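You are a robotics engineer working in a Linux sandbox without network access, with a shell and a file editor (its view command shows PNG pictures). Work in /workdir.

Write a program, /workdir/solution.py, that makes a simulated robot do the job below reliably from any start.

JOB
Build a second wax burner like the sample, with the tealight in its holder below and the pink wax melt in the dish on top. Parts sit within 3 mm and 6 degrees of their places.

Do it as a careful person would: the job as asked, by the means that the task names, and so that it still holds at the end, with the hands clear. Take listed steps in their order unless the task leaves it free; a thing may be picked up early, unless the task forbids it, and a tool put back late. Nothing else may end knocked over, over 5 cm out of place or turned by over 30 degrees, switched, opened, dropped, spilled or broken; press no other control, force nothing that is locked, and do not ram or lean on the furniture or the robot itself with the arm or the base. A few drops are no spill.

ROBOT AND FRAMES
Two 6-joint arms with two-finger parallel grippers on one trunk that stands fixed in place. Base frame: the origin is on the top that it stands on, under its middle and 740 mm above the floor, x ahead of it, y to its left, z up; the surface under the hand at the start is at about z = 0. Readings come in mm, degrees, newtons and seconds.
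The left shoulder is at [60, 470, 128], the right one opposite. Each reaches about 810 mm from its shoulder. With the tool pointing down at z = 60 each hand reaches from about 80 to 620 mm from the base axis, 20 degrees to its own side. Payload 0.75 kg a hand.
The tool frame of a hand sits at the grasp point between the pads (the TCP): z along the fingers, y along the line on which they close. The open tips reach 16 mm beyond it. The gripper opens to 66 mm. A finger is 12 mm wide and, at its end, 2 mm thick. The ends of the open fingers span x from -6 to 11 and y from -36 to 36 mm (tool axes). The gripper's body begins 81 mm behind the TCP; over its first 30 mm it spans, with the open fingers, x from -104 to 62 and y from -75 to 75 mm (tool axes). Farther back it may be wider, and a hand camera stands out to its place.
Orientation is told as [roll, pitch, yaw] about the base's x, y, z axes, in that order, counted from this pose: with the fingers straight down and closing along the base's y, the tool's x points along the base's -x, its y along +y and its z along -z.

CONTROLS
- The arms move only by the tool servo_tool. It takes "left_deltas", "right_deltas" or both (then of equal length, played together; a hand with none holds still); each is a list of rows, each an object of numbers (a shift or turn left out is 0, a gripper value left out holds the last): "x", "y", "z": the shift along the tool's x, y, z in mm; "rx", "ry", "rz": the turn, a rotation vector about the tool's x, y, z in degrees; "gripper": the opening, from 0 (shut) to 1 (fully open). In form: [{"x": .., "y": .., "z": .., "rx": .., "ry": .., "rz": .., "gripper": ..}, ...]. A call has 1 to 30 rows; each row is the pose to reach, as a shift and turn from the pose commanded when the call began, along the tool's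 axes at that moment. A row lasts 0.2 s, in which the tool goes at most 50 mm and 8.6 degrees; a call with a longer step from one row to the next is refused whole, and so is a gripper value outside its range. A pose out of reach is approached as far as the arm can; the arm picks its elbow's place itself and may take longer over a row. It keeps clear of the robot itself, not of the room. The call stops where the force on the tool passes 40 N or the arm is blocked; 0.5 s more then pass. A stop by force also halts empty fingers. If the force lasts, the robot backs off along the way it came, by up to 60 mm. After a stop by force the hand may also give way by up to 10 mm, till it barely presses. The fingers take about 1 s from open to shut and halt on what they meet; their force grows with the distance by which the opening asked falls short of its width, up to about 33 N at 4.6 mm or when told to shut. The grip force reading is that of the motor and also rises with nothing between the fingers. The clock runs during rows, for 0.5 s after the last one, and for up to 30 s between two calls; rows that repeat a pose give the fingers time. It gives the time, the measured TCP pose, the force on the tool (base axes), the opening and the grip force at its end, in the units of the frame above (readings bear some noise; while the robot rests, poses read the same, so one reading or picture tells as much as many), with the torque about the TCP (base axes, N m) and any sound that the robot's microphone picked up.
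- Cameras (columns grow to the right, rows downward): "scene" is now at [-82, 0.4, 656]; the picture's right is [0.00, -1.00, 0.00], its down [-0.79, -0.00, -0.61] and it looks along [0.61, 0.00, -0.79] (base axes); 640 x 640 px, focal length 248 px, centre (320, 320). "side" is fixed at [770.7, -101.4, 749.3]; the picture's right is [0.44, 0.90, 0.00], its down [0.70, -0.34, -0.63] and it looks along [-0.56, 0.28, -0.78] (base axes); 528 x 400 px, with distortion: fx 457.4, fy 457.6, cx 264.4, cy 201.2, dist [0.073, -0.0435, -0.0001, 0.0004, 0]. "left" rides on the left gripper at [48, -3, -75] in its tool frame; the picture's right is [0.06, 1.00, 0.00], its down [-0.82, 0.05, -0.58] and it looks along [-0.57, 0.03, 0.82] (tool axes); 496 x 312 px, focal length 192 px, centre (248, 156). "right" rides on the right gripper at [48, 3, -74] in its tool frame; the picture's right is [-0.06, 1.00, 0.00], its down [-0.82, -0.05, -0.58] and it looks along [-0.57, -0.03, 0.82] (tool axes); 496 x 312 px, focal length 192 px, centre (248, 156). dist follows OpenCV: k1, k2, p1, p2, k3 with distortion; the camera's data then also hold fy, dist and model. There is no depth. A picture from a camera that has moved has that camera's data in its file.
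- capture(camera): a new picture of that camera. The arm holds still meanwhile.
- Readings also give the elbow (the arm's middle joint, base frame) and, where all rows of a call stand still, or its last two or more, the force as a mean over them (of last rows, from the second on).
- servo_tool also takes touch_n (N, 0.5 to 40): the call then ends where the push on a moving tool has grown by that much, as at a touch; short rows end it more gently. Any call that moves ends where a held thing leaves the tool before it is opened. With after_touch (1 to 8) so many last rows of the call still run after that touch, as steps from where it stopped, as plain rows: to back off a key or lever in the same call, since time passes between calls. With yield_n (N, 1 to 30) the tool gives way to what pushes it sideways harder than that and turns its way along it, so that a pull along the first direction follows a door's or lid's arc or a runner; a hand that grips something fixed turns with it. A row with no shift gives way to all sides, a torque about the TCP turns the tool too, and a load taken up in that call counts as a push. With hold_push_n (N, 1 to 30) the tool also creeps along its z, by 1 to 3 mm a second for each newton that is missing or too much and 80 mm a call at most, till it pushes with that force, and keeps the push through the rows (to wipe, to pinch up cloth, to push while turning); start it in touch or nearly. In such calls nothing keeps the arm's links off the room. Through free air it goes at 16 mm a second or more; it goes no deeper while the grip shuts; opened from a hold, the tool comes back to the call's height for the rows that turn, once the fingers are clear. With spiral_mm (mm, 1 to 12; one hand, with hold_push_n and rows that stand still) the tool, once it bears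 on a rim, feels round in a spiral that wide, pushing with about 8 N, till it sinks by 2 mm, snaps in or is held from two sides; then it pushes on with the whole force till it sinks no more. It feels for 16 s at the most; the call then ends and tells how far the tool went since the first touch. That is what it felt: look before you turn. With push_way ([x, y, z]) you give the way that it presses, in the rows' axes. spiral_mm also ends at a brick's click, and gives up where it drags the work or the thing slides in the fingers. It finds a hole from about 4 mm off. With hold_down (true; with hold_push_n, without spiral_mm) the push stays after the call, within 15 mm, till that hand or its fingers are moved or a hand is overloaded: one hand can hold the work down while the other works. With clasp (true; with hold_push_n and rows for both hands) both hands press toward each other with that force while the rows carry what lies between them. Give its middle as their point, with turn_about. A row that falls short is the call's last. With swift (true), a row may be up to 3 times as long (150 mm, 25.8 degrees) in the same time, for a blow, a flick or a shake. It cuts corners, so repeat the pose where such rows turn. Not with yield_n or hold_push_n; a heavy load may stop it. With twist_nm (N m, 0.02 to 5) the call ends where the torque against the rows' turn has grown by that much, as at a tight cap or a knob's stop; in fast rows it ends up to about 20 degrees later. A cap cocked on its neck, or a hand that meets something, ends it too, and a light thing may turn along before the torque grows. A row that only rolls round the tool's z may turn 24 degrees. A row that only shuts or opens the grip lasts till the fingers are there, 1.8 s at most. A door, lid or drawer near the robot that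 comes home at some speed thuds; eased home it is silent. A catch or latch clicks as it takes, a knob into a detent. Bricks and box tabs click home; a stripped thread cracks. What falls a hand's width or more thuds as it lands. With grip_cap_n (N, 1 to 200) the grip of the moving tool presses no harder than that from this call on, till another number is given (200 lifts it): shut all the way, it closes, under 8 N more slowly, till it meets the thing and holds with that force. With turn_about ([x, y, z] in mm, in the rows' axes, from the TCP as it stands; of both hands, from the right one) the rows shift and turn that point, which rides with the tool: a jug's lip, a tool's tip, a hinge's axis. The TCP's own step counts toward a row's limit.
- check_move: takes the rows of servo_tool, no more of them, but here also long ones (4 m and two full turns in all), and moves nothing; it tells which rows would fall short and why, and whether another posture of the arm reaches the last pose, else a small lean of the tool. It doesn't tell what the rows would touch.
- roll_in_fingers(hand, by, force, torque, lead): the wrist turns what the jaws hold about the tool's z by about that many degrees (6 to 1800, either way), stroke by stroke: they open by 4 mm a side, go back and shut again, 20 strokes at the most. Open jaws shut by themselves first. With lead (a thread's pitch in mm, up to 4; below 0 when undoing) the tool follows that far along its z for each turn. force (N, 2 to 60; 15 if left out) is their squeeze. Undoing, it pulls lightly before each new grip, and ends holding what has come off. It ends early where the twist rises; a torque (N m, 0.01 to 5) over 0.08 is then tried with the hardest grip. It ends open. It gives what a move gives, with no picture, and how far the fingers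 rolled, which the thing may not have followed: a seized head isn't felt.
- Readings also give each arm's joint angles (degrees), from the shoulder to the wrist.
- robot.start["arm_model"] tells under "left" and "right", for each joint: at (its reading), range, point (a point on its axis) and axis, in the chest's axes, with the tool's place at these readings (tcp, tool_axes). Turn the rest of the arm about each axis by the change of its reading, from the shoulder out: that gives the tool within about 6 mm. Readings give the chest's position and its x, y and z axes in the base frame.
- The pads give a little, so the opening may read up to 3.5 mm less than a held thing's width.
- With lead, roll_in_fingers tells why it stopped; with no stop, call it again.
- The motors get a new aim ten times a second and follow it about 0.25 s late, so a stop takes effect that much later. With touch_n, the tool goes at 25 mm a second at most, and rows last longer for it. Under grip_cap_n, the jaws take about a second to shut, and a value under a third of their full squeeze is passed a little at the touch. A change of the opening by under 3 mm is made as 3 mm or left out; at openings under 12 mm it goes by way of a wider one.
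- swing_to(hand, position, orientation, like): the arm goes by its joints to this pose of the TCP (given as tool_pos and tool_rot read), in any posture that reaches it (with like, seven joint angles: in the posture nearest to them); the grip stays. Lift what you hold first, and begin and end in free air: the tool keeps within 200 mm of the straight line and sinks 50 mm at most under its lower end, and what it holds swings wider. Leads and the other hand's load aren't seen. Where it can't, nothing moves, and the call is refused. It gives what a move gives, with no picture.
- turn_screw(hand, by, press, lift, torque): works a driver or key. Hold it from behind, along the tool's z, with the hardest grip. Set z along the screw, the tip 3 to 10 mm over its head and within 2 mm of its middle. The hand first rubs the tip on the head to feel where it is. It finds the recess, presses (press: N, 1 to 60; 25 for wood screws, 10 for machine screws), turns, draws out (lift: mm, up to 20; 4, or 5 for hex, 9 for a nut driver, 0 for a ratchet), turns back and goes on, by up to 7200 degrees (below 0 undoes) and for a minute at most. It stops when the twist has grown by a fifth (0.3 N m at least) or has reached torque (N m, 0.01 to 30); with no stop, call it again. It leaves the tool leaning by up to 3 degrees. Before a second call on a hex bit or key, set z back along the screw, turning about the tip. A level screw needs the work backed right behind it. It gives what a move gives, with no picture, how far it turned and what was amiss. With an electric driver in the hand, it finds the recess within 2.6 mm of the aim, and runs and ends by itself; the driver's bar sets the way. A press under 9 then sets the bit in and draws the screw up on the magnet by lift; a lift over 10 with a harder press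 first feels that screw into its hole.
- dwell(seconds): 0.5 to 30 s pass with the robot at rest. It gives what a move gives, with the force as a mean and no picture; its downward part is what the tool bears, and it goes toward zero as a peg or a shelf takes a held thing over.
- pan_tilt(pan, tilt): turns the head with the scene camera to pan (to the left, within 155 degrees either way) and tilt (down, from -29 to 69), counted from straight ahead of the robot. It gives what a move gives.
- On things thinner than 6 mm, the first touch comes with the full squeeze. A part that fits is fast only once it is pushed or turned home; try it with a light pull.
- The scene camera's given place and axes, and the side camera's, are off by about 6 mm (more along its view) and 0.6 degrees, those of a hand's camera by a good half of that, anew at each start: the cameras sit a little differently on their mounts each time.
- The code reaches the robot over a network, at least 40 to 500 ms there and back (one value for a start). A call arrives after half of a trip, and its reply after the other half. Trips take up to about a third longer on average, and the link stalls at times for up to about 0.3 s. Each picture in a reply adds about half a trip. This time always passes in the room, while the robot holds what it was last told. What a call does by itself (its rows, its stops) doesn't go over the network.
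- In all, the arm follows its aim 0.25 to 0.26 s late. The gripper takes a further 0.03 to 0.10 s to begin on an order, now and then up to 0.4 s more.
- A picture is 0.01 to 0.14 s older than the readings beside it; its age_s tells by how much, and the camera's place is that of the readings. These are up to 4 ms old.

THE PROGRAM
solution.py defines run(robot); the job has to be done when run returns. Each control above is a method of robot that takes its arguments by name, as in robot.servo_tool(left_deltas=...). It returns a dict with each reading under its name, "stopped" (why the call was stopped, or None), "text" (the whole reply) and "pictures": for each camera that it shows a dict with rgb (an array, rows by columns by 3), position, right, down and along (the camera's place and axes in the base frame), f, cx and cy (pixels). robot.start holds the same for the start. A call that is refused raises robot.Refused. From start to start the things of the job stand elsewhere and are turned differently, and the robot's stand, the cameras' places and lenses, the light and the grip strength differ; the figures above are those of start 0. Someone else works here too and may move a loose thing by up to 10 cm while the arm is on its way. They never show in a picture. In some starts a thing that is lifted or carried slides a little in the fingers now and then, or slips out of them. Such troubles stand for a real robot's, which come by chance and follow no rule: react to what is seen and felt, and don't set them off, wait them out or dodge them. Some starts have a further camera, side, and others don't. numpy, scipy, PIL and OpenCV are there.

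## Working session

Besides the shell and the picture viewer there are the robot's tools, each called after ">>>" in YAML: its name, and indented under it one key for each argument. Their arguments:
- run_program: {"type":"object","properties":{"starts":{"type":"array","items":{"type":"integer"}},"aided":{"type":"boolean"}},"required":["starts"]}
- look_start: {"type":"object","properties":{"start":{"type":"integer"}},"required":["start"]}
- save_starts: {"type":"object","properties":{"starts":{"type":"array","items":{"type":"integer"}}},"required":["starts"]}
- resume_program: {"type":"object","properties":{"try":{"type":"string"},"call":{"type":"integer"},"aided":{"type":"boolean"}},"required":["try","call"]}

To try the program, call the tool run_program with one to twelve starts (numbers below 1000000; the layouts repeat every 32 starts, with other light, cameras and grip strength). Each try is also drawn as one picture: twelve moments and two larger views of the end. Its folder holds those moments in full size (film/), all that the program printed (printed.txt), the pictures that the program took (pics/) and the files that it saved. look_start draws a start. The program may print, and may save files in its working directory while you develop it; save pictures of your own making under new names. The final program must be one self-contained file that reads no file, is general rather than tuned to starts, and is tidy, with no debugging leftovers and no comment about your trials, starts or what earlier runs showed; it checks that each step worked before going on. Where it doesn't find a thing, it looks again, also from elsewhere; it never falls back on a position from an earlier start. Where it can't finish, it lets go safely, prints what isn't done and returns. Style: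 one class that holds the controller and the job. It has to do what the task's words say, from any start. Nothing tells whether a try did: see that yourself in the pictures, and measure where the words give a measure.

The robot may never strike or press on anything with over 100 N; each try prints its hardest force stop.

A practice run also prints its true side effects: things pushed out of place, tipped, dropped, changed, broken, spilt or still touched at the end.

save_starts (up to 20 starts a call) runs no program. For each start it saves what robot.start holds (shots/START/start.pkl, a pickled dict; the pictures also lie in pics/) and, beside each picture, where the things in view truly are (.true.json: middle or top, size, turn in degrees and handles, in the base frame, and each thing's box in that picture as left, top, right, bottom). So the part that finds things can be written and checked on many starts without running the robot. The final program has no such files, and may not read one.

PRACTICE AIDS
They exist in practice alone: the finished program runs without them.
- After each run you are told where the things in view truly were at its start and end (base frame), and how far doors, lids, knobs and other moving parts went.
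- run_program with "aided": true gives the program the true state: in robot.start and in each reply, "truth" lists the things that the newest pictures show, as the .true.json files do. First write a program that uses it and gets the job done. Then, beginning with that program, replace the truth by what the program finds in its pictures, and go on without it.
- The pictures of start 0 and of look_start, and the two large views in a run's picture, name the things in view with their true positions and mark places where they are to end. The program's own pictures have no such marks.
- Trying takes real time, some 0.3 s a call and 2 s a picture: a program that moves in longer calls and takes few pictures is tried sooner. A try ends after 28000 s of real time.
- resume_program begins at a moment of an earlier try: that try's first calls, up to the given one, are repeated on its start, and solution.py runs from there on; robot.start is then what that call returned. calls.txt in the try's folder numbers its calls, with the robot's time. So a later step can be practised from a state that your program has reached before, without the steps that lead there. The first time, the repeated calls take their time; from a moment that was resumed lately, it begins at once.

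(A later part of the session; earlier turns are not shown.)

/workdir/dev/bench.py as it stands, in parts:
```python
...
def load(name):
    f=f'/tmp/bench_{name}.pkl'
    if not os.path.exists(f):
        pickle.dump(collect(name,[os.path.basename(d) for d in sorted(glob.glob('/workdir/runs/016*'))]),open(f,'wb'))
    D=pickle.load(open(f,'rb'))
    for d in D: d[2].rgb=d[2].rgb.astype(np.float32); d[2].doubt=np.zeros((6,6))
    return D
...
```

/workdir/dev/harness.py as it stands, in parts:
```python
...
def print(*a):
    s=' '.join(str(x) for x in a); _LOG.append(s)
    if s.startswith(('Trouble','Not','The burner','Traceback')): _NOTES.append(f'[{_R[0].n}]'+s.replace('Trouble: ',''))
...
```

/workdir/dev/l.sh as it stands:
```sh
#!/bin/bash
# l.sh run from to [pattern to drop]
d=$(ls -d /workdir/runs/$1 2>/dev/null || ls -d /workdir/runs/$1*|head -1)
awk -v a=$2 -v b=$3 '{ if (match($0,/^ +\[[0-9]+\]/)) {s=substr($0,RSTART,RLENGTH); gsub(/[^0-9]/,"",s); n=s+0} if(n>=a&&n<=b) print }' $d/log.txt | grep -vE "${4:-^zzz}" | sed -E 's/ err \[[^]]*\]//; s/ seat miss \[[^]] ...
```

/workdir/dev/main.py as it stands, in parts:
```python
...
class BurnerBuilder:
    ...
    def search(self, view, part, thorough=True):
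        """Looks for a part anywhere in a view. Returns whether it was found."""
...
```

```bash
cd /workdir && W=190 dev/l.sh 020_start51 0 104 | grep -vE "look|grip" | grep -E "==|base|F \[" | cut -c1-170 | sed -n 8,90p
```

```text
 holder at [206.5 -137.5 0.] ax(-0.0,-0.0) TRUE-est [0.9 1.1 0.1] tilt 0 base [-0.2 0.3 -0.]
 [12] follow<pass_over n=19 miss [1.7 -1.4 -1. 0.4 -0.5 0.1] F [-0.7 1.2 -0.3] w 66.1
 holder at [206.5 -137.5 0.] ax(-0.0,-0.0) TRUE-est [0.9 1.1 0.1] tilt 0 base [0.6 -0.1 -0.]
== holder pick 13 24.4
 [14] follow<pass_over n=19 miss [-0.5 4.8 1. 0.3 0.6 -0.6] F [0.2 -0.9 -0.9] w 66.1
 holder at [206. -138.5 -0.] ax(-0.0,-0.0) TRUE-est [1.4 2.1 0.1] tilt 0 base [0.6 -0.1 -0.]
 [16] follow<line n=4 miss [-0.3 2.4 0 -0.1 0.1 -0.2] F [0.1 -2.1 0.3] w 66.1
 [17] follow<line n=2 miss [0.1 -0.2 0.1 0 0 0.2] F [-0.5 -2.6 -0.9] w 66.1
 holder at [206. -138.6 0.] ax(-0.0,-0.0) TRUE-est [1.5 2.2 0.1] tilt 0 base [0.6 -0.1 -0.]
 [19] follow<line n=3 miss [-0.8 1.7 2.9 0 0.1 0.1] F [0.7 0.9 1.] w 66.1
 [20] follow<line n=2 miss [-0.6 1.6 2.7 0 0.1 0.1] F [-0.6 1.1 1.2] w 66.1
 [21] follow<line n=2 miss [-0.5 1.6 2.5 0 0.1 0.1] F [0.1 -0.8 1.8] w 66.1
 holder at [205.7 -138.5 0.] ax(-0.0,-0.0) TRUE-est [1.7 2.1 0.1] tilt 0 base [0.6 -0.1 -0.]
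 [23] follow<line n=2 miss [0.1 1.5 1.3 -0.4 -0.1 -0.] F [-0.1 -0.2 0.7] w 66.1
 [24] follow<line n=2 miss [0.2 1.4 1.2 -0.4 -0.1 -0.1] F [0.3 -0.8 0.6] w 66.1
 [25] follow<line n=2 miss [0.2 1.4 1.1 -0.4 -0.1 -0.1] F [-0.7 0.1 0.6] w 66.1
 [27] follow<line n=6 miss [3.5 -1.2 -5.3 -0.2 -1. 0.4] F [0.1 -0.1 -2.4] w 46.4
 holder held [-9.5 -0.1 -25.8] ax(23.9,-0.1) at [209.4 -139.2 19.4] ax(-1.6,-1.2) TRUE-est [1.2 2.1 -0.2] tilt 1 base [0.6 -0.1 -0.]
== holder put 28 45.7
 [30] follow<pass_over n=44 miss [2.1 -3.3 -21.1 -0.9 -1.5 0.4] F [1. 3. 0.1] w 46.4
 holder held [-9.1 -0.1 -25.6] ax(21.6,0.1) at [-0.1 37.8 21.8] ax(0.1,-1.0) TRUE-est [1.4 -1.6 0.3] tilt 1 base [1.6 -0.9 -0.]
 [32] follow<line n=2 miss [0.3 -4.8 1. -0.1 -0.4 0.5] F [-0.5 1.9 -1.5] w 46.4
 [33] follow<line n=2 miss [0.4 -2.3 1.3 0 -0.2 0.1] F [0.4 -0.8 -1.5] w 46.4
 [34] follow<line n=2 miss [-0.5 -2.1 2.5 -0.3 0 0.2] F [-0.3 -2.7 -0.2] w 46.4
 holder held [-9.2 -0.1 -25.4] ax(21.8,0.0) at [-0.3 35.6 33.9] ax(0.1,0.7) TRUE-est [1.7 -1.6 0.2] tilt 1 base [1.1 -1.5 -0.]
 [36] follow<line n=2 miss [-2.7 -3.7 1.2 -0.2 0.4 0.4] F [0.2 5. -1.4] w 46.4
 [37] follow<line n=2 miss [-0.1 1.3 0 0.1 0 0.] F [0.6 2.8 0.4] w 46.4
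 [38] follow<line n=2 miss [-0.7 -1.6 1.4 -0.3 0.1 -0.1] F [-0.3 -0.5 -1.3] w 46.4
 holder held [-9.2 -0.1 -25.4] ax(21.7,0.1) at [1.2 33.5 32.5] ax(0.2,0.2) TRUE-est [1.2 -1.5 -0.4] tilt 0 base [0.9 -1.3 -0.]
 [40] follow<line n=2 miss [0.7 3.6 1.8 0.2 0 0.] F [0.6 -0.2 -1.1] w 46.4
 [41] follow<line n=2 miss [-0.6 -1.4 0.4 0 0.2 0.4] F [0. 2.2 -0.3] w 46.4
 [42] follow<line n=2 miss [0.5 0.6 1.9 0 0. -0.1] F [-0.1 0.5 -0.5] w 46.4
 holder held [-9.3 -0.1 -25.3] ax(21.9,-0.0) at [2.5 35.6 32.8] ax(-0.0,0.1) TRUE-est [0.9 -0.6 -0.7] tilt 0 base [0.6 -1.2 -0.]
 [44] follow<line n=6 miss [0 0.4 4.4 0 0.4 -0.2] F [-0.3 -2.1 0.] w 46.4
 holder held [-9.1 -0.1 -25.6] ax(21.6,-0.0) at [2. 35.8 24.2] ax(0.5,-0.1) TRUE-est [1.4 -0.8 -0.1] tilt 0 base [0.8 -1.4 -0.]
 [47] follow<line n=4 miss [-1.3 -1.2 2.2 -0.1 0.4 0.4] F [0. -0.1 -1.7] w 56.5
 [48] follow<line n=4 miss [0.5 -2.2 -0.6 -0.2 0 0.1] F [-1.6 -2.3 -1.6] w 56.5
 holder at [2.2 35.6 22.2] ax(0.1,-0.3) TRUE-est [1.2 -0.5 -0.1] tilt 0 base [0.7 -1. -0.]
== tealight sight 50 79.4
== calibrate left 50
 [52] follow<pass_over n=37 miss [-4.7 4. 11.1 2.1 0 0.5] F [-0.1 0.1 -0.4] w 65.5
 [53] follow<pass_over n=21 miss [-2.2 -0.1 -8.7 0.6 1.4 0.4] F [-0.7 1.2 -1.3] w 66.1
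 tealight at [-173.3 -99.2 9.] ax(0.0,-0.0) TRUE-est [1. -0.9 0.5] tilt 0 base [-0.8 -0.4 -0.]
 [59] follow<pass_over n=12 miss [-0.8 0.2 3.4 0.1 -0.2 -0.6] F [0.3 -0.5 -0.4] w 66.1
 tealight at [-173.3 -99.2 9.] ax(0.0,-0.0) TRUE-est [1. -0.9 0.5] tilt 0 base [-1.6 -0.5 -0.]
== tealight pick 60 102.2
 [61] follow<pass_over n=4 miss [-0.5 0.8 -1.8 0.1 0.2 0.7] F [-0.5 -0.8 -0.4] w 58.0
 tealight at [-172.1 -99.6 9.] ax(-0.0,-0.0) TRUE-est [-0.2 -0.4 0.5] tilt 0 base [-2. -0.9 -0.]
 [63] follow<line n=3 miss [-0.4 0.8 -0.2 0 0. -0.1] F [-0.5 1.5 0.1] w 58.0
 tealight at [-172.3 -99.5 9.] ax(-0.0,0.0) TRUE-est [0.1 -0.5 0.5] tilt 0 base [-2.2 -0.8 -0.]
 [65] follow<line n=3 miss [0.7 0.6 -1.4 0.1 -0.2 0.] F [-0.4 0.6 0.4] w 58.0
 tealight at [-172.4 -99.6 9.] ax(-0.0,0.0) TRUE-est [0.1 -0.4 0.5] tilt 0 base [-1.4 -0.7 -0.]
 [67] follow<line n=2 miss [3.3 0.9 0 0.1 -0.4 0.] F [0. -1.6 -0.4] w 58.0
 [68] follow<line n=2 miss [-0.8 0.8 -0.1 0 0.4 -0.1] F [-1. -0.8 -0.6] w 58.0
 [70] follow<line n=7 miss [-0.4 0.2 0.4 0 0. 0.2] F [0.2 0.3 -3.] w 36.5
 tealight held [-2.7 0 -25.4] ax(-0.4,0.2) at [-171.9 -98.2 42.9] ax(-0.4,0.2) TRUE-est [-0.3 -0.9 0.6] tilt 0 base [-1.1 -0.9 -0.]
== tealight put 71 117.0
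 [72] follow<pass_over n=12 miss [-1.7 -0.9 0.1 -0.3 0.2 0.2] F [0.7 0.9 -0.5] w 36.5
 tealight held [-3.2 0.7 -26.] ax(-0.2,-0.3) at [2.1 36.2 55.1] ax(0.8,-0.3) TRUE-est [-1.9 -1.1 0.4] tilt 1 base [-1.1 -0.6 -0.]
 [74] follow<line n=2 miss [0.5 0.1 -0.7 0.1 0.1 -0.1] F [0.1 0.6 -0.5] w 36.5
 tealight held [-3.4 0.6 -25.7] ax(0.3,-0.3) at [4.4 34.5 43.8] ax(0.6,0.1) TRUE-est [-2.2 -0.5 0.7] tilt 0 base [-1.5 -0.5 -0.]
 [76] follow<line n=5 miss [0.7 1.1 -0.6 0 0.1 0.] F [0. 0.1 0.8] w 36.5
 tealight held [-3.4 0.6 -25.7] ax(0.3,-0.3) at [4.7 35.8 31.6] ax(0.2,-0.0) TRUE-est [-2.4 -0.8 0.9] tilt 0 base [-1.8 -0.6 -0.]
 [79] follow<line n=4 miss [1. 0.4 -2.6 -0.2 0.3 -0.1] F [-0.4 -0.9 -2.5] w 41.6
 [80] follow<line n=4 miss [1.6 0.4 -2.8 0 0.3 0.] F [0.1 -1.4 -0.3] w 41.6
 tealight at [4.5 35.3 26.2] ax(-0.7,-1.2) TRUE-est [-1. 0 0.3] tilt 0 base [-1.1 -0.4 -0.]
== leg 1 pick 82 131.6
 [83] follow<pass_over n=25 miss [3.4 -2.6 -1.2 -0.1 -0.2 -1.1] F [2.1 -3.9 1.] w 32.6
 leg 1 at [112.1 64.9 14.] ax(-0.1,-0.1) TRUE-est [-0.2 1.2 -0.5] tilt 0 base [-0.5 -0.7 -0.]
 [85] follow<line n=3 miss [-1.4 1.2 0.6 -0.1 0 0.3] F [-0.6 1.6 -1.] w 32.6
 [86] follow<line n=2 miss [0.4 -0.8 -1.1 -0.2 0.2 0.2] F [1. -0.7 -0.9] w 32.6
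 leg 1 at [112.1 64.9 14.] ax(0.0,-0.1) TRUE-est [-0.3 1.2 -0.5] tilt 0 base [-0.4 -0.6 -0.]
 [88] follow<line n=6 miss [-1.4 3.1 0.8 0 -0.1 0.4] F [1.3 -2.9 0.6] w 32.6
 [89] follow<line n=2 miss [-0.4 -0.3 1. 0 0 0.] F [0.3 -0.8 0.4] w 32.6
 leg 1 at [112. 65. 14.] ax(0.2,-0.1) TRUE-est [-0.3 1. -0.5] tilt 0 base [-0.1 -0.4 -0.]
 [92] follow<line n=7 miss [-1.1 -0.6 -6.4 -0.4 1.1 0.] F [-0.4 -0.4 -3.7] w 11.9
 leg 1 held [-3.4 -0.9 -76.3] ax(0.2,0.7) at [109.9 64.2 38.7] ax(0.5,0.3) TRUE-est [-0.4 0.4 0.8] tilt 0 base [-0.5 -0.7 -0.]
== leg 1 put 93 151.5
 [94] follow<pass_over n=22 miss [0.3 0.4 1.8 0.1 -0.3 0.3] F [0.3 -0.9 -0.4] w 11.9
 leg 1 held [-3.5 -0.5 -75.8] ax(0.2,0.4) at [4. 76.8 44.5] ax(-0.2,-0.3) TRUE-est [-1.2 0.5 0.] tilt 0 base [-1.5 -0.6 0.]
 [96] follow<line n=3 miss [-2.1 -2.2 -1. -0.4 0.3 -0.1] F [-1.2 1.7 -1.8] w 11.9
 [97] follow<line n=2 miss [-0.6 -0.4 -1.1 0.1 0 -0.2] F [-0.4 1. -0.9] w 11.9
 leg 1 held [-3.6 -0.5 -75.5] ax(0.2,0.4) at [2.6 76. 30.4] ax(-0.1,-0.0) TRUE-est [-0.9 0 -0.9] tilt 0 base [-1.6 -0.6 0.]
```

```bash
cd /workdir && python3 - <<'EOF'
import re,glob,numpy as np
rows=[]
for f in sorted(glob.glob('runs/01[6-9]_*/log.txt')+glob.glob('runs/02*/log.txt')):
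    h=''
    for l in open(f):
        if l.startswith('=='): h=' '.join(l.split()[1:-2]); first=True
        m=re.search(r'\[(\d+)\] pass_over<(\w+) n=(\d+) miss \[([^]]*)\]',l.replace('follow<pass_over','pass_over<x'))
        if m: rows.append((f[5:16],int(m[1]),h,int(m[3]),np.array(m[4].split(),float)))
put=[r for r in rows if r[2].endswith('put')]; pick=[r for r in rows if r[2].endswith('pick')]
for name,R in (('put',put),('pick',pick),('all',rows)):
    M=np.array([r[4] for r in R]); print(name,len(R),'z',np.percentile(M[:,2],[0,1,5,50,95,99,100]).round(1),'xy',np.percentile(np.hypot(M[:,0],M[:,1]),[50,95,99,100]).round(1))
for r in put+pick:
    if r[4][2]<-8 or np.hypot(*r[4][:2])>10: print(r)
EOF
grep -n "\[2[0-9]\]\|\[30\]" runs/020_start51/log.txt | head -0; python3 - <<'EOF'
import pickle,numpy as np
np.set_printoptions(precision=1,suppress=True,linewidth=200)
d,log,room=pickle.load(open('/workdir/runs/020_start51/dump.pkl','rb'))
for n in range(13,36):
    k,a,o=log[n-1]
    if k!='capture': print(n,np.array(o['right_joint angles']),np.array(o['right_tool_pos']),[l for l in o['text'].split('\n')[:3] if not l.startswith(('time','left_'))])
EOF
```

```text
put 594 z [-21.1  -6.9  -4.5  -0.2   3.9  10.5  51.6] xy [  1.7   3.9  63.  318.2]
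pick 704 z [-18.1 -13.1  -7.6   0.    4.2   9.   11.4] xy [ 1.8  5.4  7.3 13.2]
all 2064 z [-21.1 -10.7  -6.2  -0.2   3.7   8.6  51.6] xy [  1.8   5.2   9.5 318.2]
('016_start20', 142, 'leg 3 put', 13, array([ 50.2, -37.8,  51.6,   0.2,  -0.3,  30.8]))
('016_start24', 208, 'dish put', 21, array([-1.551e+02,  2.182e+02,  5.020e+01,  1.000e-01,  1.000e-01,
       -2.970e+01]))
('018_start47', 34, 'holder put', 16, array([-150.5,  -79.3,   49.5,    3.4,   -1.2,  -27.4]))
('018_start54', 165, 'ring put', 32, array([ -65.7,    2.6,   43.6,    1. ,   -0.2, -108.9]))
('018_start54', 210, 'dish put', 21, array([-298.5,  110.1,  -18.1,    0. ,   -1.1,  -14.8]))
('019_start51', 30, 'holder put', 34, array([  2.2,  -5.7, -13.2,  -0.8,  -1.3,   0.8]))
('019_start59', 232, 'melt put', 15, array([-96.4, -93.3,  33.6,  -0.5,   1.2,  -6.3]))
('019_start77', 230, 'dish put', 20, array([-118.7,  216.1,   48.7,   -0. ,   -0.5,  -28.3]))
('020_start48', 56, 'tealight put', 3, array([  0.3,   1. , -10.2,   0.4,  -0.8,  -0. ]))
('020_start51', 30, 'holder put', 44, array([  2.1,  -3.3, -21.1,  -0.9,  -1.5,   0.4]))
('020_start59', 154, 'leg 3 put', 6, array([  2.8, -12.1,   0.8,  -1. ,  -0.8,   0.9]))
('016_start16', 48, 'tealight pick', 33, array([ 1.8, -0.5, -8.7, -0.1, -1.5,  0. ]))
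('016_start21', 257, 'melt pick', 29, array([-0.1, -0.4, -8.4, -1.4, -1. , -0.4]))
('016_start24', 194, 'dish pick', 29, array([  1.1,  -5.1, -10.5,  -1. ,  -1.6,   0.2]))
('016_start24', 264, 'melt pick', 30, array([  1.4,  -2.9, -12.9,  -0.9,  -2.1,  -0.3]))
('017_start30', 107, 'leg 2 pick', 30, array([ -0.9,   2.9, -14. ,   0.3,   2.1,  -0.1]))
('017_start30', 138, 'leg 3 pick', 24, array([  2.7,   3.2, -11.2,   0.5,  -2. ,   0.2]))
('017_start31', 168, 'ring pick', 16, array([  1.1,  -0.7, -10. ,   0.3,  -1.3,  -0.3]))
('017_start31', 241, 'dish pick', 27, array([  2.8,  -5.1, -11.6,  -0.8,  -1.7,   0.3]))
('017_start31', 266, 'melt pick', 27, array([ 9.3,  9.3, -3.9,  0. ,  0.4,  0.5]))
('017_start31', 291, 'melt pick', 28, array([  3.3,  -1.6, -10.7,   0. ,  -1.5,   0.3]))
('018_start32', 218, 'melt pick', 30, array([ 0.6, -2.8, -9.2, -1.3, -1.5, -0.1]))
('018_start36', 164, 'dish pick', 33, array([ 0.5,  0.3, -9.5, -0.4, -1.3, -0. ]))
('018_start40', 235, 'melt pick', 29, array([ 2. , -2.7, -9.1, -1.2, -1.6, -0.3]))
('018_start45', 226, 'melt pick', 25, array([ -6.3,  -3.7, -12.1,   0.6,   1.5,  -0.5]))
('018_start54', 217, 'dish pick', 34, array([ -0.7,   5. , -12.4,  -0.6,  -1. ,  -0.3]))
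('019_start39', 56, 'holder pick', 29, array([  2.7,   4.8, -18.1,   0.8,  -2.2,   0.5]))
('019_start39', 120, 'holder pick', 30, array([  2. ,   1.2, -16.4,   0.6,  -2. ,   0. ]))
('019_start39', 145, 'holder pick', 37, array([  3.1,   1.8, -18.1,   0.5,  -2.4,   0.3]))
('019_start39', 218, 'leg 2 pick', 29, array([  2. ,   0.7, -10.3,   0.3,   1.1,   0.1]))
('019_start39', 242, 'leg 3 pick', 24, array([  3.3,   1.7, -13.6,   0.7,  -2.5,  -0.1]))
('019_start43', 239, 'dish pick', 21, array([-2. , -1.8, -8.1,  0. ,  1.3,  0.1]))
('019_start62', 52, 'holder pick', 28, array([  3.9,   4.6, -13.1,   0.8,  -2.1,   0.5]))
('019_start62', 110, 'holder pick', 29, array([  1.4,  -0.8, -15.3,  -0.5,  -1.9,   0.3]))
('019_start62', 142, 'holder pick', 30, array([  1.8,  -5.5, -14.9,  -0.7,  -2. ,   0.6]))
('019_start62', 205, 'leg 2 pick', 30, array([ 1. , -1.6, -9.5,  0.6,  1.5,  0.1]))
('019_start62', 236, 'leg 3 pick', 23, array([  2.7,   2.2, -10.8,   0.8,  -2.4,  -0.3]))
('019_start77', 258, 'melt pick', 26, array([ 8. ,  7.3, -4.3,  0. ,  0.9, -0. ]))
('019_start86', 239, 'dish pick', 34, array([ 0.9,  0.9, -9.4, -0.9, -1.7, -0.1]))
('020_start37', 88, 'tealight pick', 28, array([  3.1,   0.6, -10.5,  -0.6,  -1.6,  -0.2]))
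('020_start48', 47, 'tealight pick', 32, array([  1.8,  -2. , -11. ,  -0.2,  -1.5,   0.1]))
('020_start62', 99, 'leg 1 pick', 21, array([ 1.7,  2.2, -9.5,  0.2, -1.6, -0.3]))
('020_start62', 161, 'leg 3 pick', 23, array([  1.9,   4.8, -10.7,   0.6,  -2.1,  -0.3]))
14 [ 81.1   9.2   0.  113.9  22.8  55.1 -96. ] [ 54.7 -93.2  61.4] []
16 [ 82.7  12.1   0.  114.9  24.2  51.8 -96.9] [ 43.3 -91.8  39.9] []
17 [ 83.1  12.1   0.  114.9  24.1  51.9 -96.8] [ 40.7 -92.1  40. ] []
19 [ 84.2  14.3   0.  115.4  25.2  49.1 -97.4] [ 34.3 -89.1  24.2] []
20 [ 84.2  14.3   0.  115.4  25.2  49.1 -97.4] [ 34.2 -89.3  24. ] []
21 [ 84.2  14.3   0.  115.4  25.2  49.1 -97.4] [ 34.2 -89.4  23.8] []
23 [ 84.2  14.4   0.  115.4  25.2  49.1 -97.4] [ 34.3 -89.7  23.2] []
24 [ 84.2  14.4   0.  115.4  25.2  49.1 -97.4] [ 34.2 -89.8  23.1] []
25 [ 84.2  14.4   0.  115.4  25.2  49.1 -97.4] [ 34.2 -89.8  23. ] []
26 [ 84.3  14.4   0.  115.4  25.4  49.  -97.5] [ 33.  -89.4  22.9] []
27 [ 84.4  12.1   0.  114.3  23.8  53.1 -95.1] [ 32.3 -92.7  42.4] []
29 [80.1 38.6  0.  27.9 -9.6 90.8 15.5] [193.  100.5 264.1] []
30 [ 79.5  40.5   0.   65.7 -12.8  51.8  25.4] [204.2 117.4  51.5] []
32 [ 79.5  39.9   0.   64.6 -11.2  54.   24. ] [200.4 116.6  61.5] []
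33 [ 79.3  39.9   0.   64.6 -11.3  53.9  24.2] [202.8 116.5  61.8] []
34 [ 79.2  39.9   0.   64.4 -10.9  53.9  24. ] [203.  117.3  63. ] []
```

```bash
cd /workdir && wc -l src/*.py && cat build.sh && cat src/c_arm.py
```

```text
  322 src/a_shapes.py
  363 src/b_vision.py
  147 src/c_arm.py
  223 src/d_job.py
  698 src/e_job.py
 1753 total
#!/bin/bash
cd /workdir
cat src/a_shapes.py src/b_vision.py src/c_arm.py src/d_job.py src/e_job.py > dev/main.py
if [ "$1" = final ]; then cp dev/main.py solution.py; else cat dev/main.py dev/show.py dev/harness.py $1 > solution.py; fi
python3 -m py_compile solution.py && wc -l solution.py
# ---------------------------------------------------------------- arms

JOINTS = [0, 1, 3, 4, 5, 6]
OPEN = 66.0
PAD = np.array([3.5, 0, 12])
EASY_POSTURE = (20, 90, 0, 70, 0)
JOINT_SLACK = np.array([0.33, 0.55, 0.4, 0.15, 0.15, 0.33])
SCATTER = np.array([0.07, 0.12, 0.22, 0.1, 0.2, 0.1])
# An arm's readings are off by a turn of each joint, a shift and turn of the room, a shift
# that rides with the tool, and a little play, which changes as the arm moves.
PLAY = np.array([0.7, 0.7, 0.7, 0.17, 0.17, 0.17])
ERROR_SPREAD = np.r_[0.8, 0.2, 0.35, 3.2, 1.9, 2.2, 10, 10, 2.5, 0.2, 0.2, 0.7, 2, 2, 3.5, PLAY]


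def make_arm(name, start):
    model = start['arm_model'][name]
    root, home = frame(start['chest position']), frame(model['tcp'])
    root[:3, :3] = Rotation.from_matrix(np.transpose(start['chest axes'])).as_matrix()
    home[:3, :3] = Rotation.from_matrix(np.transpose(model['tool_axes'])).as_matrix()
    zero, axes, pivots, limits = (np.array(model[key], float)[JOINTS]
                                  for key in ('at', 'axis', 'point', 'range'))
    limits += [2, -2]
    limits[2, 0] = 16
    return Record(name=name, root=root, home=home, zero=zero, axes=unit(axes), pivots=pivots,
                  limits=limits, joints=zero, order=zero, width=OPEN,
                  slack=np.c_[np.zeros(6), JOINT_SLACK],
                  slack_doubt=np.array([np.diag([0.5, 0.3 * s]) ** 2 for s in JOINT_SLACK]),
                  error=0 * ERROR_SPREAD, error_doubt=np.diag(ERROR_SPREAD ** 2), seen_at=zero,
                  mount=None, cast=None, calibrated=False, load=None, parked=False)


def chain(arm, joints):
    """The tool's pose as the motors would read it, and its Jacobian."""
    pose, axes, pivots = arm.root, np.zeros((6, 3)), np.zeros((6, 3))
    for index, (axis, pivot) in enumerate(zip(arm.axes, arm.pivots)):
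        axes[index], pivots[index] = pose[:3, :3] @ axis, carry(pose, pivot)
        link = frame(turn=axis * (joints[index] - arm.zero[index]))
        link[:3, 3] = pivot - link[:3, :3] @ pivot
        pose = pose @ link
    pose = pose @ arm.home
    return pose, np.c_[np.radians(np.cross(axes, pose[:3, 3] - pivots)), axes].T


def error_map(pose, jacobian):
    room = np.eye(6)
    room[:3, 3:] = np.radians(np.cross(pose[:3, 3], np.eye(3)))
    return np.hstack([jacobian, room, np.vstack([pose[:3, :3], np.zeros((3, 3))]), np.eye(6)])


def tool_at(arm, joints=None):
    """Where the tool truly is, by all that the pictures have told."""
    pose, jacobian = chain(arm, arm.joints if joints is None else joints)
    return nudge(pose, error_map(pose, jacobian) @ arm.error)


def shoulder_of(arm):
    return carry(arm.root, arm.pivots[1])


def shoulder_to_wrist(arm, tool):
    return carry(tool @ inverse(arm.home), arm.pivots[4]) - shoulder_of(arm)


def within_reach(arm, tool):
    longest = length(arm.pivots[[2, 4]] - arm.pivots[[1, 2]]).sum()
    return length(shoulder_to_wrist(arm, tool)) < longest + 25


def solve(arm, target, seed=None, as_read=False):
    """The joint angles that bring the tool to target, or None."""
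    if not within_reach(arm, target):
        return None
    if seed is None:
        out = shoulder_to_wrist(arm, target) @ arm.root[:3, :3]
        seed = np.r_[np.degrees(np.arctan2(out[1], out[0])) * arm.axes[0, 2], EASY_POSTURE]
        pose = chain(arm, seed)[0]
        roll = gap(pose, aligned(target, pose[:3, 2]))[3:] @ pose[:3, 2]
        seed[5] = roll * np.sign(arm.axes[5] @ arm.home[:3, 2])
    joints = np.array(seed)
    for _ in range(16):
        pose, jacobian = chain(arm, joints)
        miss = gap(pose if as_read else nudge(pose, error_map(pose, jacobian) @ arm.error), target)
        if np.abs(miss).max() < 0.01:
            return joints
        step = np.linalg.lstsq(jacobian, miss, rcond=1e-4)[0]
        joints = joints + step * min(1, 25 / np.abs(step).max())
        if not as_read:
            joints = np.clip(joints, *arm.limits.T)
    return None


def strain(arm, joints):
    """A cost that grows toward a stretched elbow and a wrist bent or rolled far."""
    if joints is None or joints[2] < 30 or joints[4] > arm.limits[4, 1] - 4 or abs(joints[5]) > 160:
        return np.inf
    return (0.7 * max(55 - joints[2], 0) + max(joints[4] - 112, 0) + 0.5 * max(30 - joints[4], 0)
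            + 0.08 * abs(joints[5]) + 0.1 * abs(joints[3]))


def backed(tool, distance):
    return tool @ frame((0, 0, -distance))


def hand_clearance(tool, width, cloud):
    """Least distance from the hand to a cloud of points."""
    x, y, z = carry(inverse(tool), cloud[length(cloud - carry(tool, (0, 0, -90))) < 190]).T
    y, up = np.abs(y), 16 - z
    out = y - width / 2
    solids = [(-up, -out, 0.89 * (out - 2.5 - 0.5 * up), x - 10 - 0.2 * up,
               0.93 * (-4 - 0.38 * up - x), out - 42),
              (45 - up, -out, out - 42, x - 22, -30 - x),
              (97 - up, up - 140, np.abs(x) - 33, y - 76),
              (97 - up, up - 165, x, -105 - x, y - 26),
              (79 - up, up - 135, 30 - x, x - 64, y - 17),
              (97 - up, np.hypot(x, y) - 52)]
    return min(np.max(sides, 0).min(initial=99) for sides in solids)


def hand_corners(tool, width):
    half = width / 2 + 2
    corners = [(-2, half, 16), (9, half, 17), (22, half + 40, -29), (-30, half + 40, -29),
               (70, 20, -58), (38, 82, -76), (-38, 82, -76), (-111, 30, -76)]
    return carry(tool, np.vstack([corners, np.multiply(corners, [1, -1, 1])]))


def skin(tubes, spacing=6):
    """Points on the walls and tops of tubes."""
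    points = [np.zeros((0, 3))]
    for inner, outer, bottom, top in tubes:
        hoops = [(outer, z) for z in np.arange(top, bottom, -spacing)]
        hoops += [(radius, top) for radius in np.arange(inner, outer, 1.5 * spacing)]
        points += [spokes(int(6.3 * r / spacing) + 1) * r + UP * z for r, z in hoops]
    return np.vstack(points)


def slab(centre, half):
    low, high = np.subtract(centre[:2], half), np.add(centre[:2], half)
    return np.array([(*spot, centre[2]) for spot in product(
        *(np.linspace(a, b, int((b - a) / 6) + 2) for a, b in zip(low, high)))])


SIGN = ((228, -42, 29), (45, 10))
FURNITURE = np.vstack([RIM[:, :3], *(slab(*block) for block in (*FITTINGS[:4], SIGN))])
HEAD_POST = skin([(0, 50, 0, 45), (0, 24, 45, 420)], 10)
ARM_FOOT = skin([(0, 115, 0, 25), (0, 65, 25, 170)], 10)
```

```bash
cd /workdir && cat src/d_job.py
```

```text
# ---------------------------------------------------------------- the job

# Doubt about a part's pose (three shifts, three turns) in different situations.
AT_REST = np.array([0.8, 0.8, 0, 0, 0, 0.6])
ROUGH = np.array([5, 5, 0, 0, 0, 6])
LEANING = np.array([1.5, 1.5, 0.5, 2.5, 2.5, 0.1])
UPRIGHT = np.array([0.3, 0.3, 0, 0.4, 0.4, 0])
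SEATED = np.array([0.3, 0.3, 0, 0, 0, 0.1])
IN_SEAT = np.array([1.2, 1.2, 0.3, 0.3, 0.3, 1])
LET_GO = np.array([2, 2, 1.5, 2.5, 2.5, 2])
IN_HAND = np.array([1.2, 0.6, 1, 0.7, 1, 1])
SLID = np.array([4, 1, 4, 2, 10, 3])
MOST_STEPS = 16


class BurnerBuilder:
    """Controls both arms and builds the burner part by part."""

    def __init__(self, robot):
        self.robot = robot
        self.arms = [make_arm(name, robot.start) for name in ('left', 'right')]
        self.room, self.overview = np.eye(4), None
        self.take_readings(robot.start)
        for arm in self.arms:
            camera = camera_pose(robot.start['pictures'][arm.name])
            arm.mount = inverse(chain(arm, arm.joints)[0]) @ camera
        self.board = thing('board', BOARD, frame())
        sample = [(BASE, (0, 0, 0)), (RING, (0, 0, 98)), (DISH, (0, 0, 96)), (MELT, (0, 0, 100))]
        sample += [(HOLDER, (0, 0, 13)), (TEALIGHT, (0, 0, 17))]
        sample += [(LEG, (*hole, 6)) for hole in HOLES]
        self.sample = [thing('sample', form, frame(np.add(SAMPLE_AT, at))) for form, at in sample]

        self.base = base = self.part('base', BASE, at=BASE_AT)
        base.built, base.spread = True, np.zeros(6)
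        holder = self.part('holder', HOLDER, base, (0, 0, 13), depth=5, span=48, tips=(7, 11))
        tealight = self.part('tealight', TEALIGHT, holder, (0, 0, 4), depth=14, span=38,
                             tips=(8, 10.5), squeeze=18)
        legs = [self.part(f'leg {index + 1}', LEG, base, (*hole, 6), at, depth=12, span=13,
                          tips=(57, 78), spread=UPRIGHT)
                for index, (hole, at) in enumerate(zip(HOLES, LEGS_AT[::-1]))]
        ring = self.part('ring', RING, base, (0, 0, 98), RING_AT, depth=11, span=28.7,
                         tips=(-3, 2), dip=20, fuss=1.5, after=[tealight, *legs])
        dish = self.part('dish', DISH, ring, (0, 0, -2), depth=12, span=58, tips=(14.5,))
        melt = self.part('melt', MELT, dish, (0, 0, 4), depth=22, span=38, tips=(10.5,),
                         squeeze=6, dip=3, fuss=3)
        self.parts = [holder, tealight, *legs, ring, dish, melt]

    @staticmethod
    def part(name, form, host=None, seat=(0, 0, 0), at=None, **traits):
        """A part that goes depth deep into its seat on host, after certain others. The fingers
        take it where it is span wide, with squeeze, their tips at one of the heights in tips.
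        They may dip that far below the seat's rim. Fuss is the cost of leaning the hand there."""
        part = thing(name, form, at and frame(at), AT_REST)
        vars(part).update(host=host, seat=frame(seat), after=[], squeeze=200, dip=-1, fuss=0,
                          sighted=at is not None, not_at=[], steps=0, source=None, goal=None,
                          grasp=None, hold=None, failed=[])
        vars(part).update(traits)
        return part

    # ------------------------------------------------------------ moving

    def take_readings(self, reply):
        """Takes the joint angles from the tool's pose, which reads finer than they do."""
        for arm in self.arms:
            pose = frame(reply[arm.name + '_tool_pos'])
            angles = reply[arm.name + '_tool_rot']
            pose[:3, :3] = Rotation.from_euler('xyz', angles, degrees=True).as_matrix()
            coarse = np.array(reply[arm.name + '_joint angles'])[JOINTS]
            fine = solve(arm, self.room @ pose @ DOWN, coarse, as_read=True)
            arm.joints = coarse if fine is None or np.abs(fine - coarse).max() > 2 else fine
            arm.width = reply[arm.name + '_width']

    def send(self, arm, orders, width=None, **options):
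        """Plays joint orders as tool rows. Returns why the robot stopped early, or None."""
        for first in range(0, len(orders), 30):
            origin = inverse(chain(arm, arm.order)[0])
            rows = []
            for order in orders[first:first + 30]:
                step = gap(np.eye(4), origin @ chain(arm, order)[0])
                rows.append(dict(zip(('x', 'y', 'z', 'rx', 'ry', 'rz'), step.tolist())))
                if width is not None:
                    rows[-1]['gripper'] = float(np.clip(width / OPEN, 0, 1))
            reply = self.robot.servo_tool(**{arm.name + '_deltas': rows}, **options)
            self.take_readings(reply)
            arm.order = order
            if reply['stopped']:
                arm.order = arm.joints + arm.slack[:, 0]
                arm.slack_doubt[:, 0, 0] += 1
                return reply['stopped']
        return None

    def follow(self, arm, path, width=None, free=True):
        """Moves through joint angles, ordering each joint beyond its aim by the lag that
        friction gives it. After a move through free air that lag is learned anew, and it is
        taken back out of the order so that the joints do not creep on."""
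        start, last, order = arm.joints, arm.joints, arm.order
        heading, orders = np.zeros(6), []
        for joints in path:
            moving = np.abs(joints - last) > 0.05
            heading = np.where(moving, np.sign(joints - last), heading)
            last = np.where(moving, joints, last)
            aim = joints + arm.slack[:, 0] + arm.slack[:, 1] * heading
            stride = gap(chain(arm, order)[0], chain(arm, aim)[0])
            pieces = int(max(length(stride[:3]) / 46, length(stride[3:]) / 8)) + 1
            orders += list(np.linspace(order, aim, pieces + 1)[1:])
            order = aim
        arm.parked = False
        stopped = self.send(arm, [*orders, order, order - free * arm.slack[:, 1] * heading], width)
        self.feel_load(arm)
        if stopped:
            raise RuntimeError(f'the {arm.name} arm was stopped: {stopped}')
        for index in np.flatnonzero(heading * free):
            doubt, probe = arm.slack_doubt[index], np.array([1, heading[index]])
            doubt[0, 0] += 0.03 ** 2 + (0.004 * np.abs(arm.joints - start).sum()) ** 2
            gain = doubt @ probe / (probe @ doubt @ probe + SCATTER[index] ** 2)
            arm.slack[index] += gain * (order[index] - arm.joints[index] - probe @ arm.slack[index])
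            doubt -= np.outer(gain, probe @ doubt)

    def line(self, arm, target, stride=12, width=None, free=True):
        """Moves the tool straight to target, stride mm a row, and ends gently."""
        start = tool_at(arm)
        step = gap(start, target)
        rows = int(max(length(step[:3]) / stride, length(step[3:]) / 4)) + 1
        path = [arm.joints]
        for share in np.r_[np.arange(1, rows), rows - 0.3, rows] / rows:
            path.append(solve(arm, nudge(start, step * share), path[-1]))
            if path[-1] is None:
                raise RuntimeError(f'the {arm.name} arm does not reach')
        self.follow(arm, path[1:], width, free)

    def settle(self, arm, target, tolerance, point=PAD, tries=3):
        """Goes to target and corrects till this point of the tool is near enough."""
        for _ in range(tries):
            self.line(arm, target)
            miss = carry(tool_at(arm), point) - carry(target, point)
            if length(miss * [1, 1, 0.5]) < tolerance:
                break

    def grip(self, arm, width, squeeze=200):
        """Sets the opening while the arm holds still."""
        self.send(arm, [arm.order] * (5 if width < 1 else 2), width, grip_cap_n=squeeze)

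    def obstacles(self, without=()):
        clouds = [FURNITURE, carry(self.room, HEAD_POST)]
        clouds += [ARM_FOOT + shoulder_of(arm) * [1, 1, 0] for arm in self.arms]
        for body in [self.base, *self.sample, *self.parts]:
            if body.pose is not None and not body.held and not any(body is b for b in without):
                clouds.append(carry(body.pose, skin(body.shape.tubes)))
        return np.vstack(clouds)

    @staticmethod
    def room_round(arm, tool, cloud):
        """Least distance from the hand and its load to the cloud and the ground."""
        least = hand_clearance(tool, arm.width, cloud)
        if arm.load is not None:
            least = min(least, clearance(arm.load.shape, tool @ arm.load.pose, cloud))
        return min(least, height_over_ground(hand_corners(tool, arm.width)))

    @staticmethod
    def lifted(arm, joints, height):
        """The posture raised to height, drawn toward the shoulder as far as that needs."""
        tool = tool_at(arm, joints)
        if tool[2, 3] >= height:
            return joints
        inward = unit((shoulder_of(arm) - tool[:3, 3]) * [1, 1, 0])
        for pull in range(0, 160, 20):
            found = solve(arm, frame(inward * pull + UP * (height - tool[2, 3])) @ tool, joints)
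            if found is not None and found[2] > 26:
                return found
        return joints

    @staticmethod
    def sweep(arm, stations):
        """Joint angles along the stations, spaced for brisk rows with soft starts and ends."""
        times = [0.0]
        for start, end in zip(stations, stations[1:]):
            poses = [chain(arm, joints)[0] for joints in np.linspace(start, end, 5)]
            steps = np.array([gap(a, b) for a, b in zip(poses, poses[1:])])
            rows = np.maximum(length(steps[:, :3]) / 22, length(steps[:, 3:]) / 4.8).sum()
            times.append(times[-1] + rows + 1e-6)
        share = np.linspace(0, 1, int(times[-1]) + 3)[1:]
        eased = times[-1] * share ** 2 * (3 - 2 * share)
        return np.array([np.interp(eased, times, joint) for joint in np.transpose(stations)]).T

    def travel(self, arm, target, width=None):
        """Goes to target by the lowest way that keeps clear of everything."""
        self.clear_view(arm)
        self.pass_over(arm, target, width)

    def pass_over(self, arm, target, width=None, lowest=0):
        goal = solve(arm, target)
        if goal is None:
            raise RuntimeError(f'the {arm.name} arm does not reach')
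        cloud = self.obstacles()
        ends = [self.room_round(arm, tool, cloud) for tool in (tool_at(arm), target)]
        best = None
        for height in np.unique(np.maximum([0, 90, 115, 140, 165, 190, 215, 240, 270], lowest)):
            path = self.sweep(arm, [arm.joints, self.lifted(arm, arm.joints, height),
                                    self.lifted(arm, goal, height), goal])
            spare = 99
            for joints in path:
                tool = tool_at(arm, joints)
                wanted = min(25, *(room - 3 + 0.15 * length((tool - end)[:2, 3])
                                   for room, end in zip(ends, (tool_at(arm), target))))
                spare = min(spare, self.room_round(arm, tool, cloud) - wanted)
            if best is None or spare > best[0]:
                best = spare, path
            if spare >= 0:
                break
        self.follow(arm, best[1], width)

    def clear_view(self, but=None):
        for arm in self.arms:
            if arm is not but and not arm.parked:
                self.park(arm)

    def park(self, arm):
        """Takes a hand out to its own side, clear of the work and of the head's view."""
        shoulder = carry(inverse(self.room), shoulder_of(arm))
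        aside = self.room @ frame((shoulder[0] + 270, shoulder[1], 260)) @ DOWN
        self.pass_over(arm, aside, lowest=190)
        arm.parked = True
```

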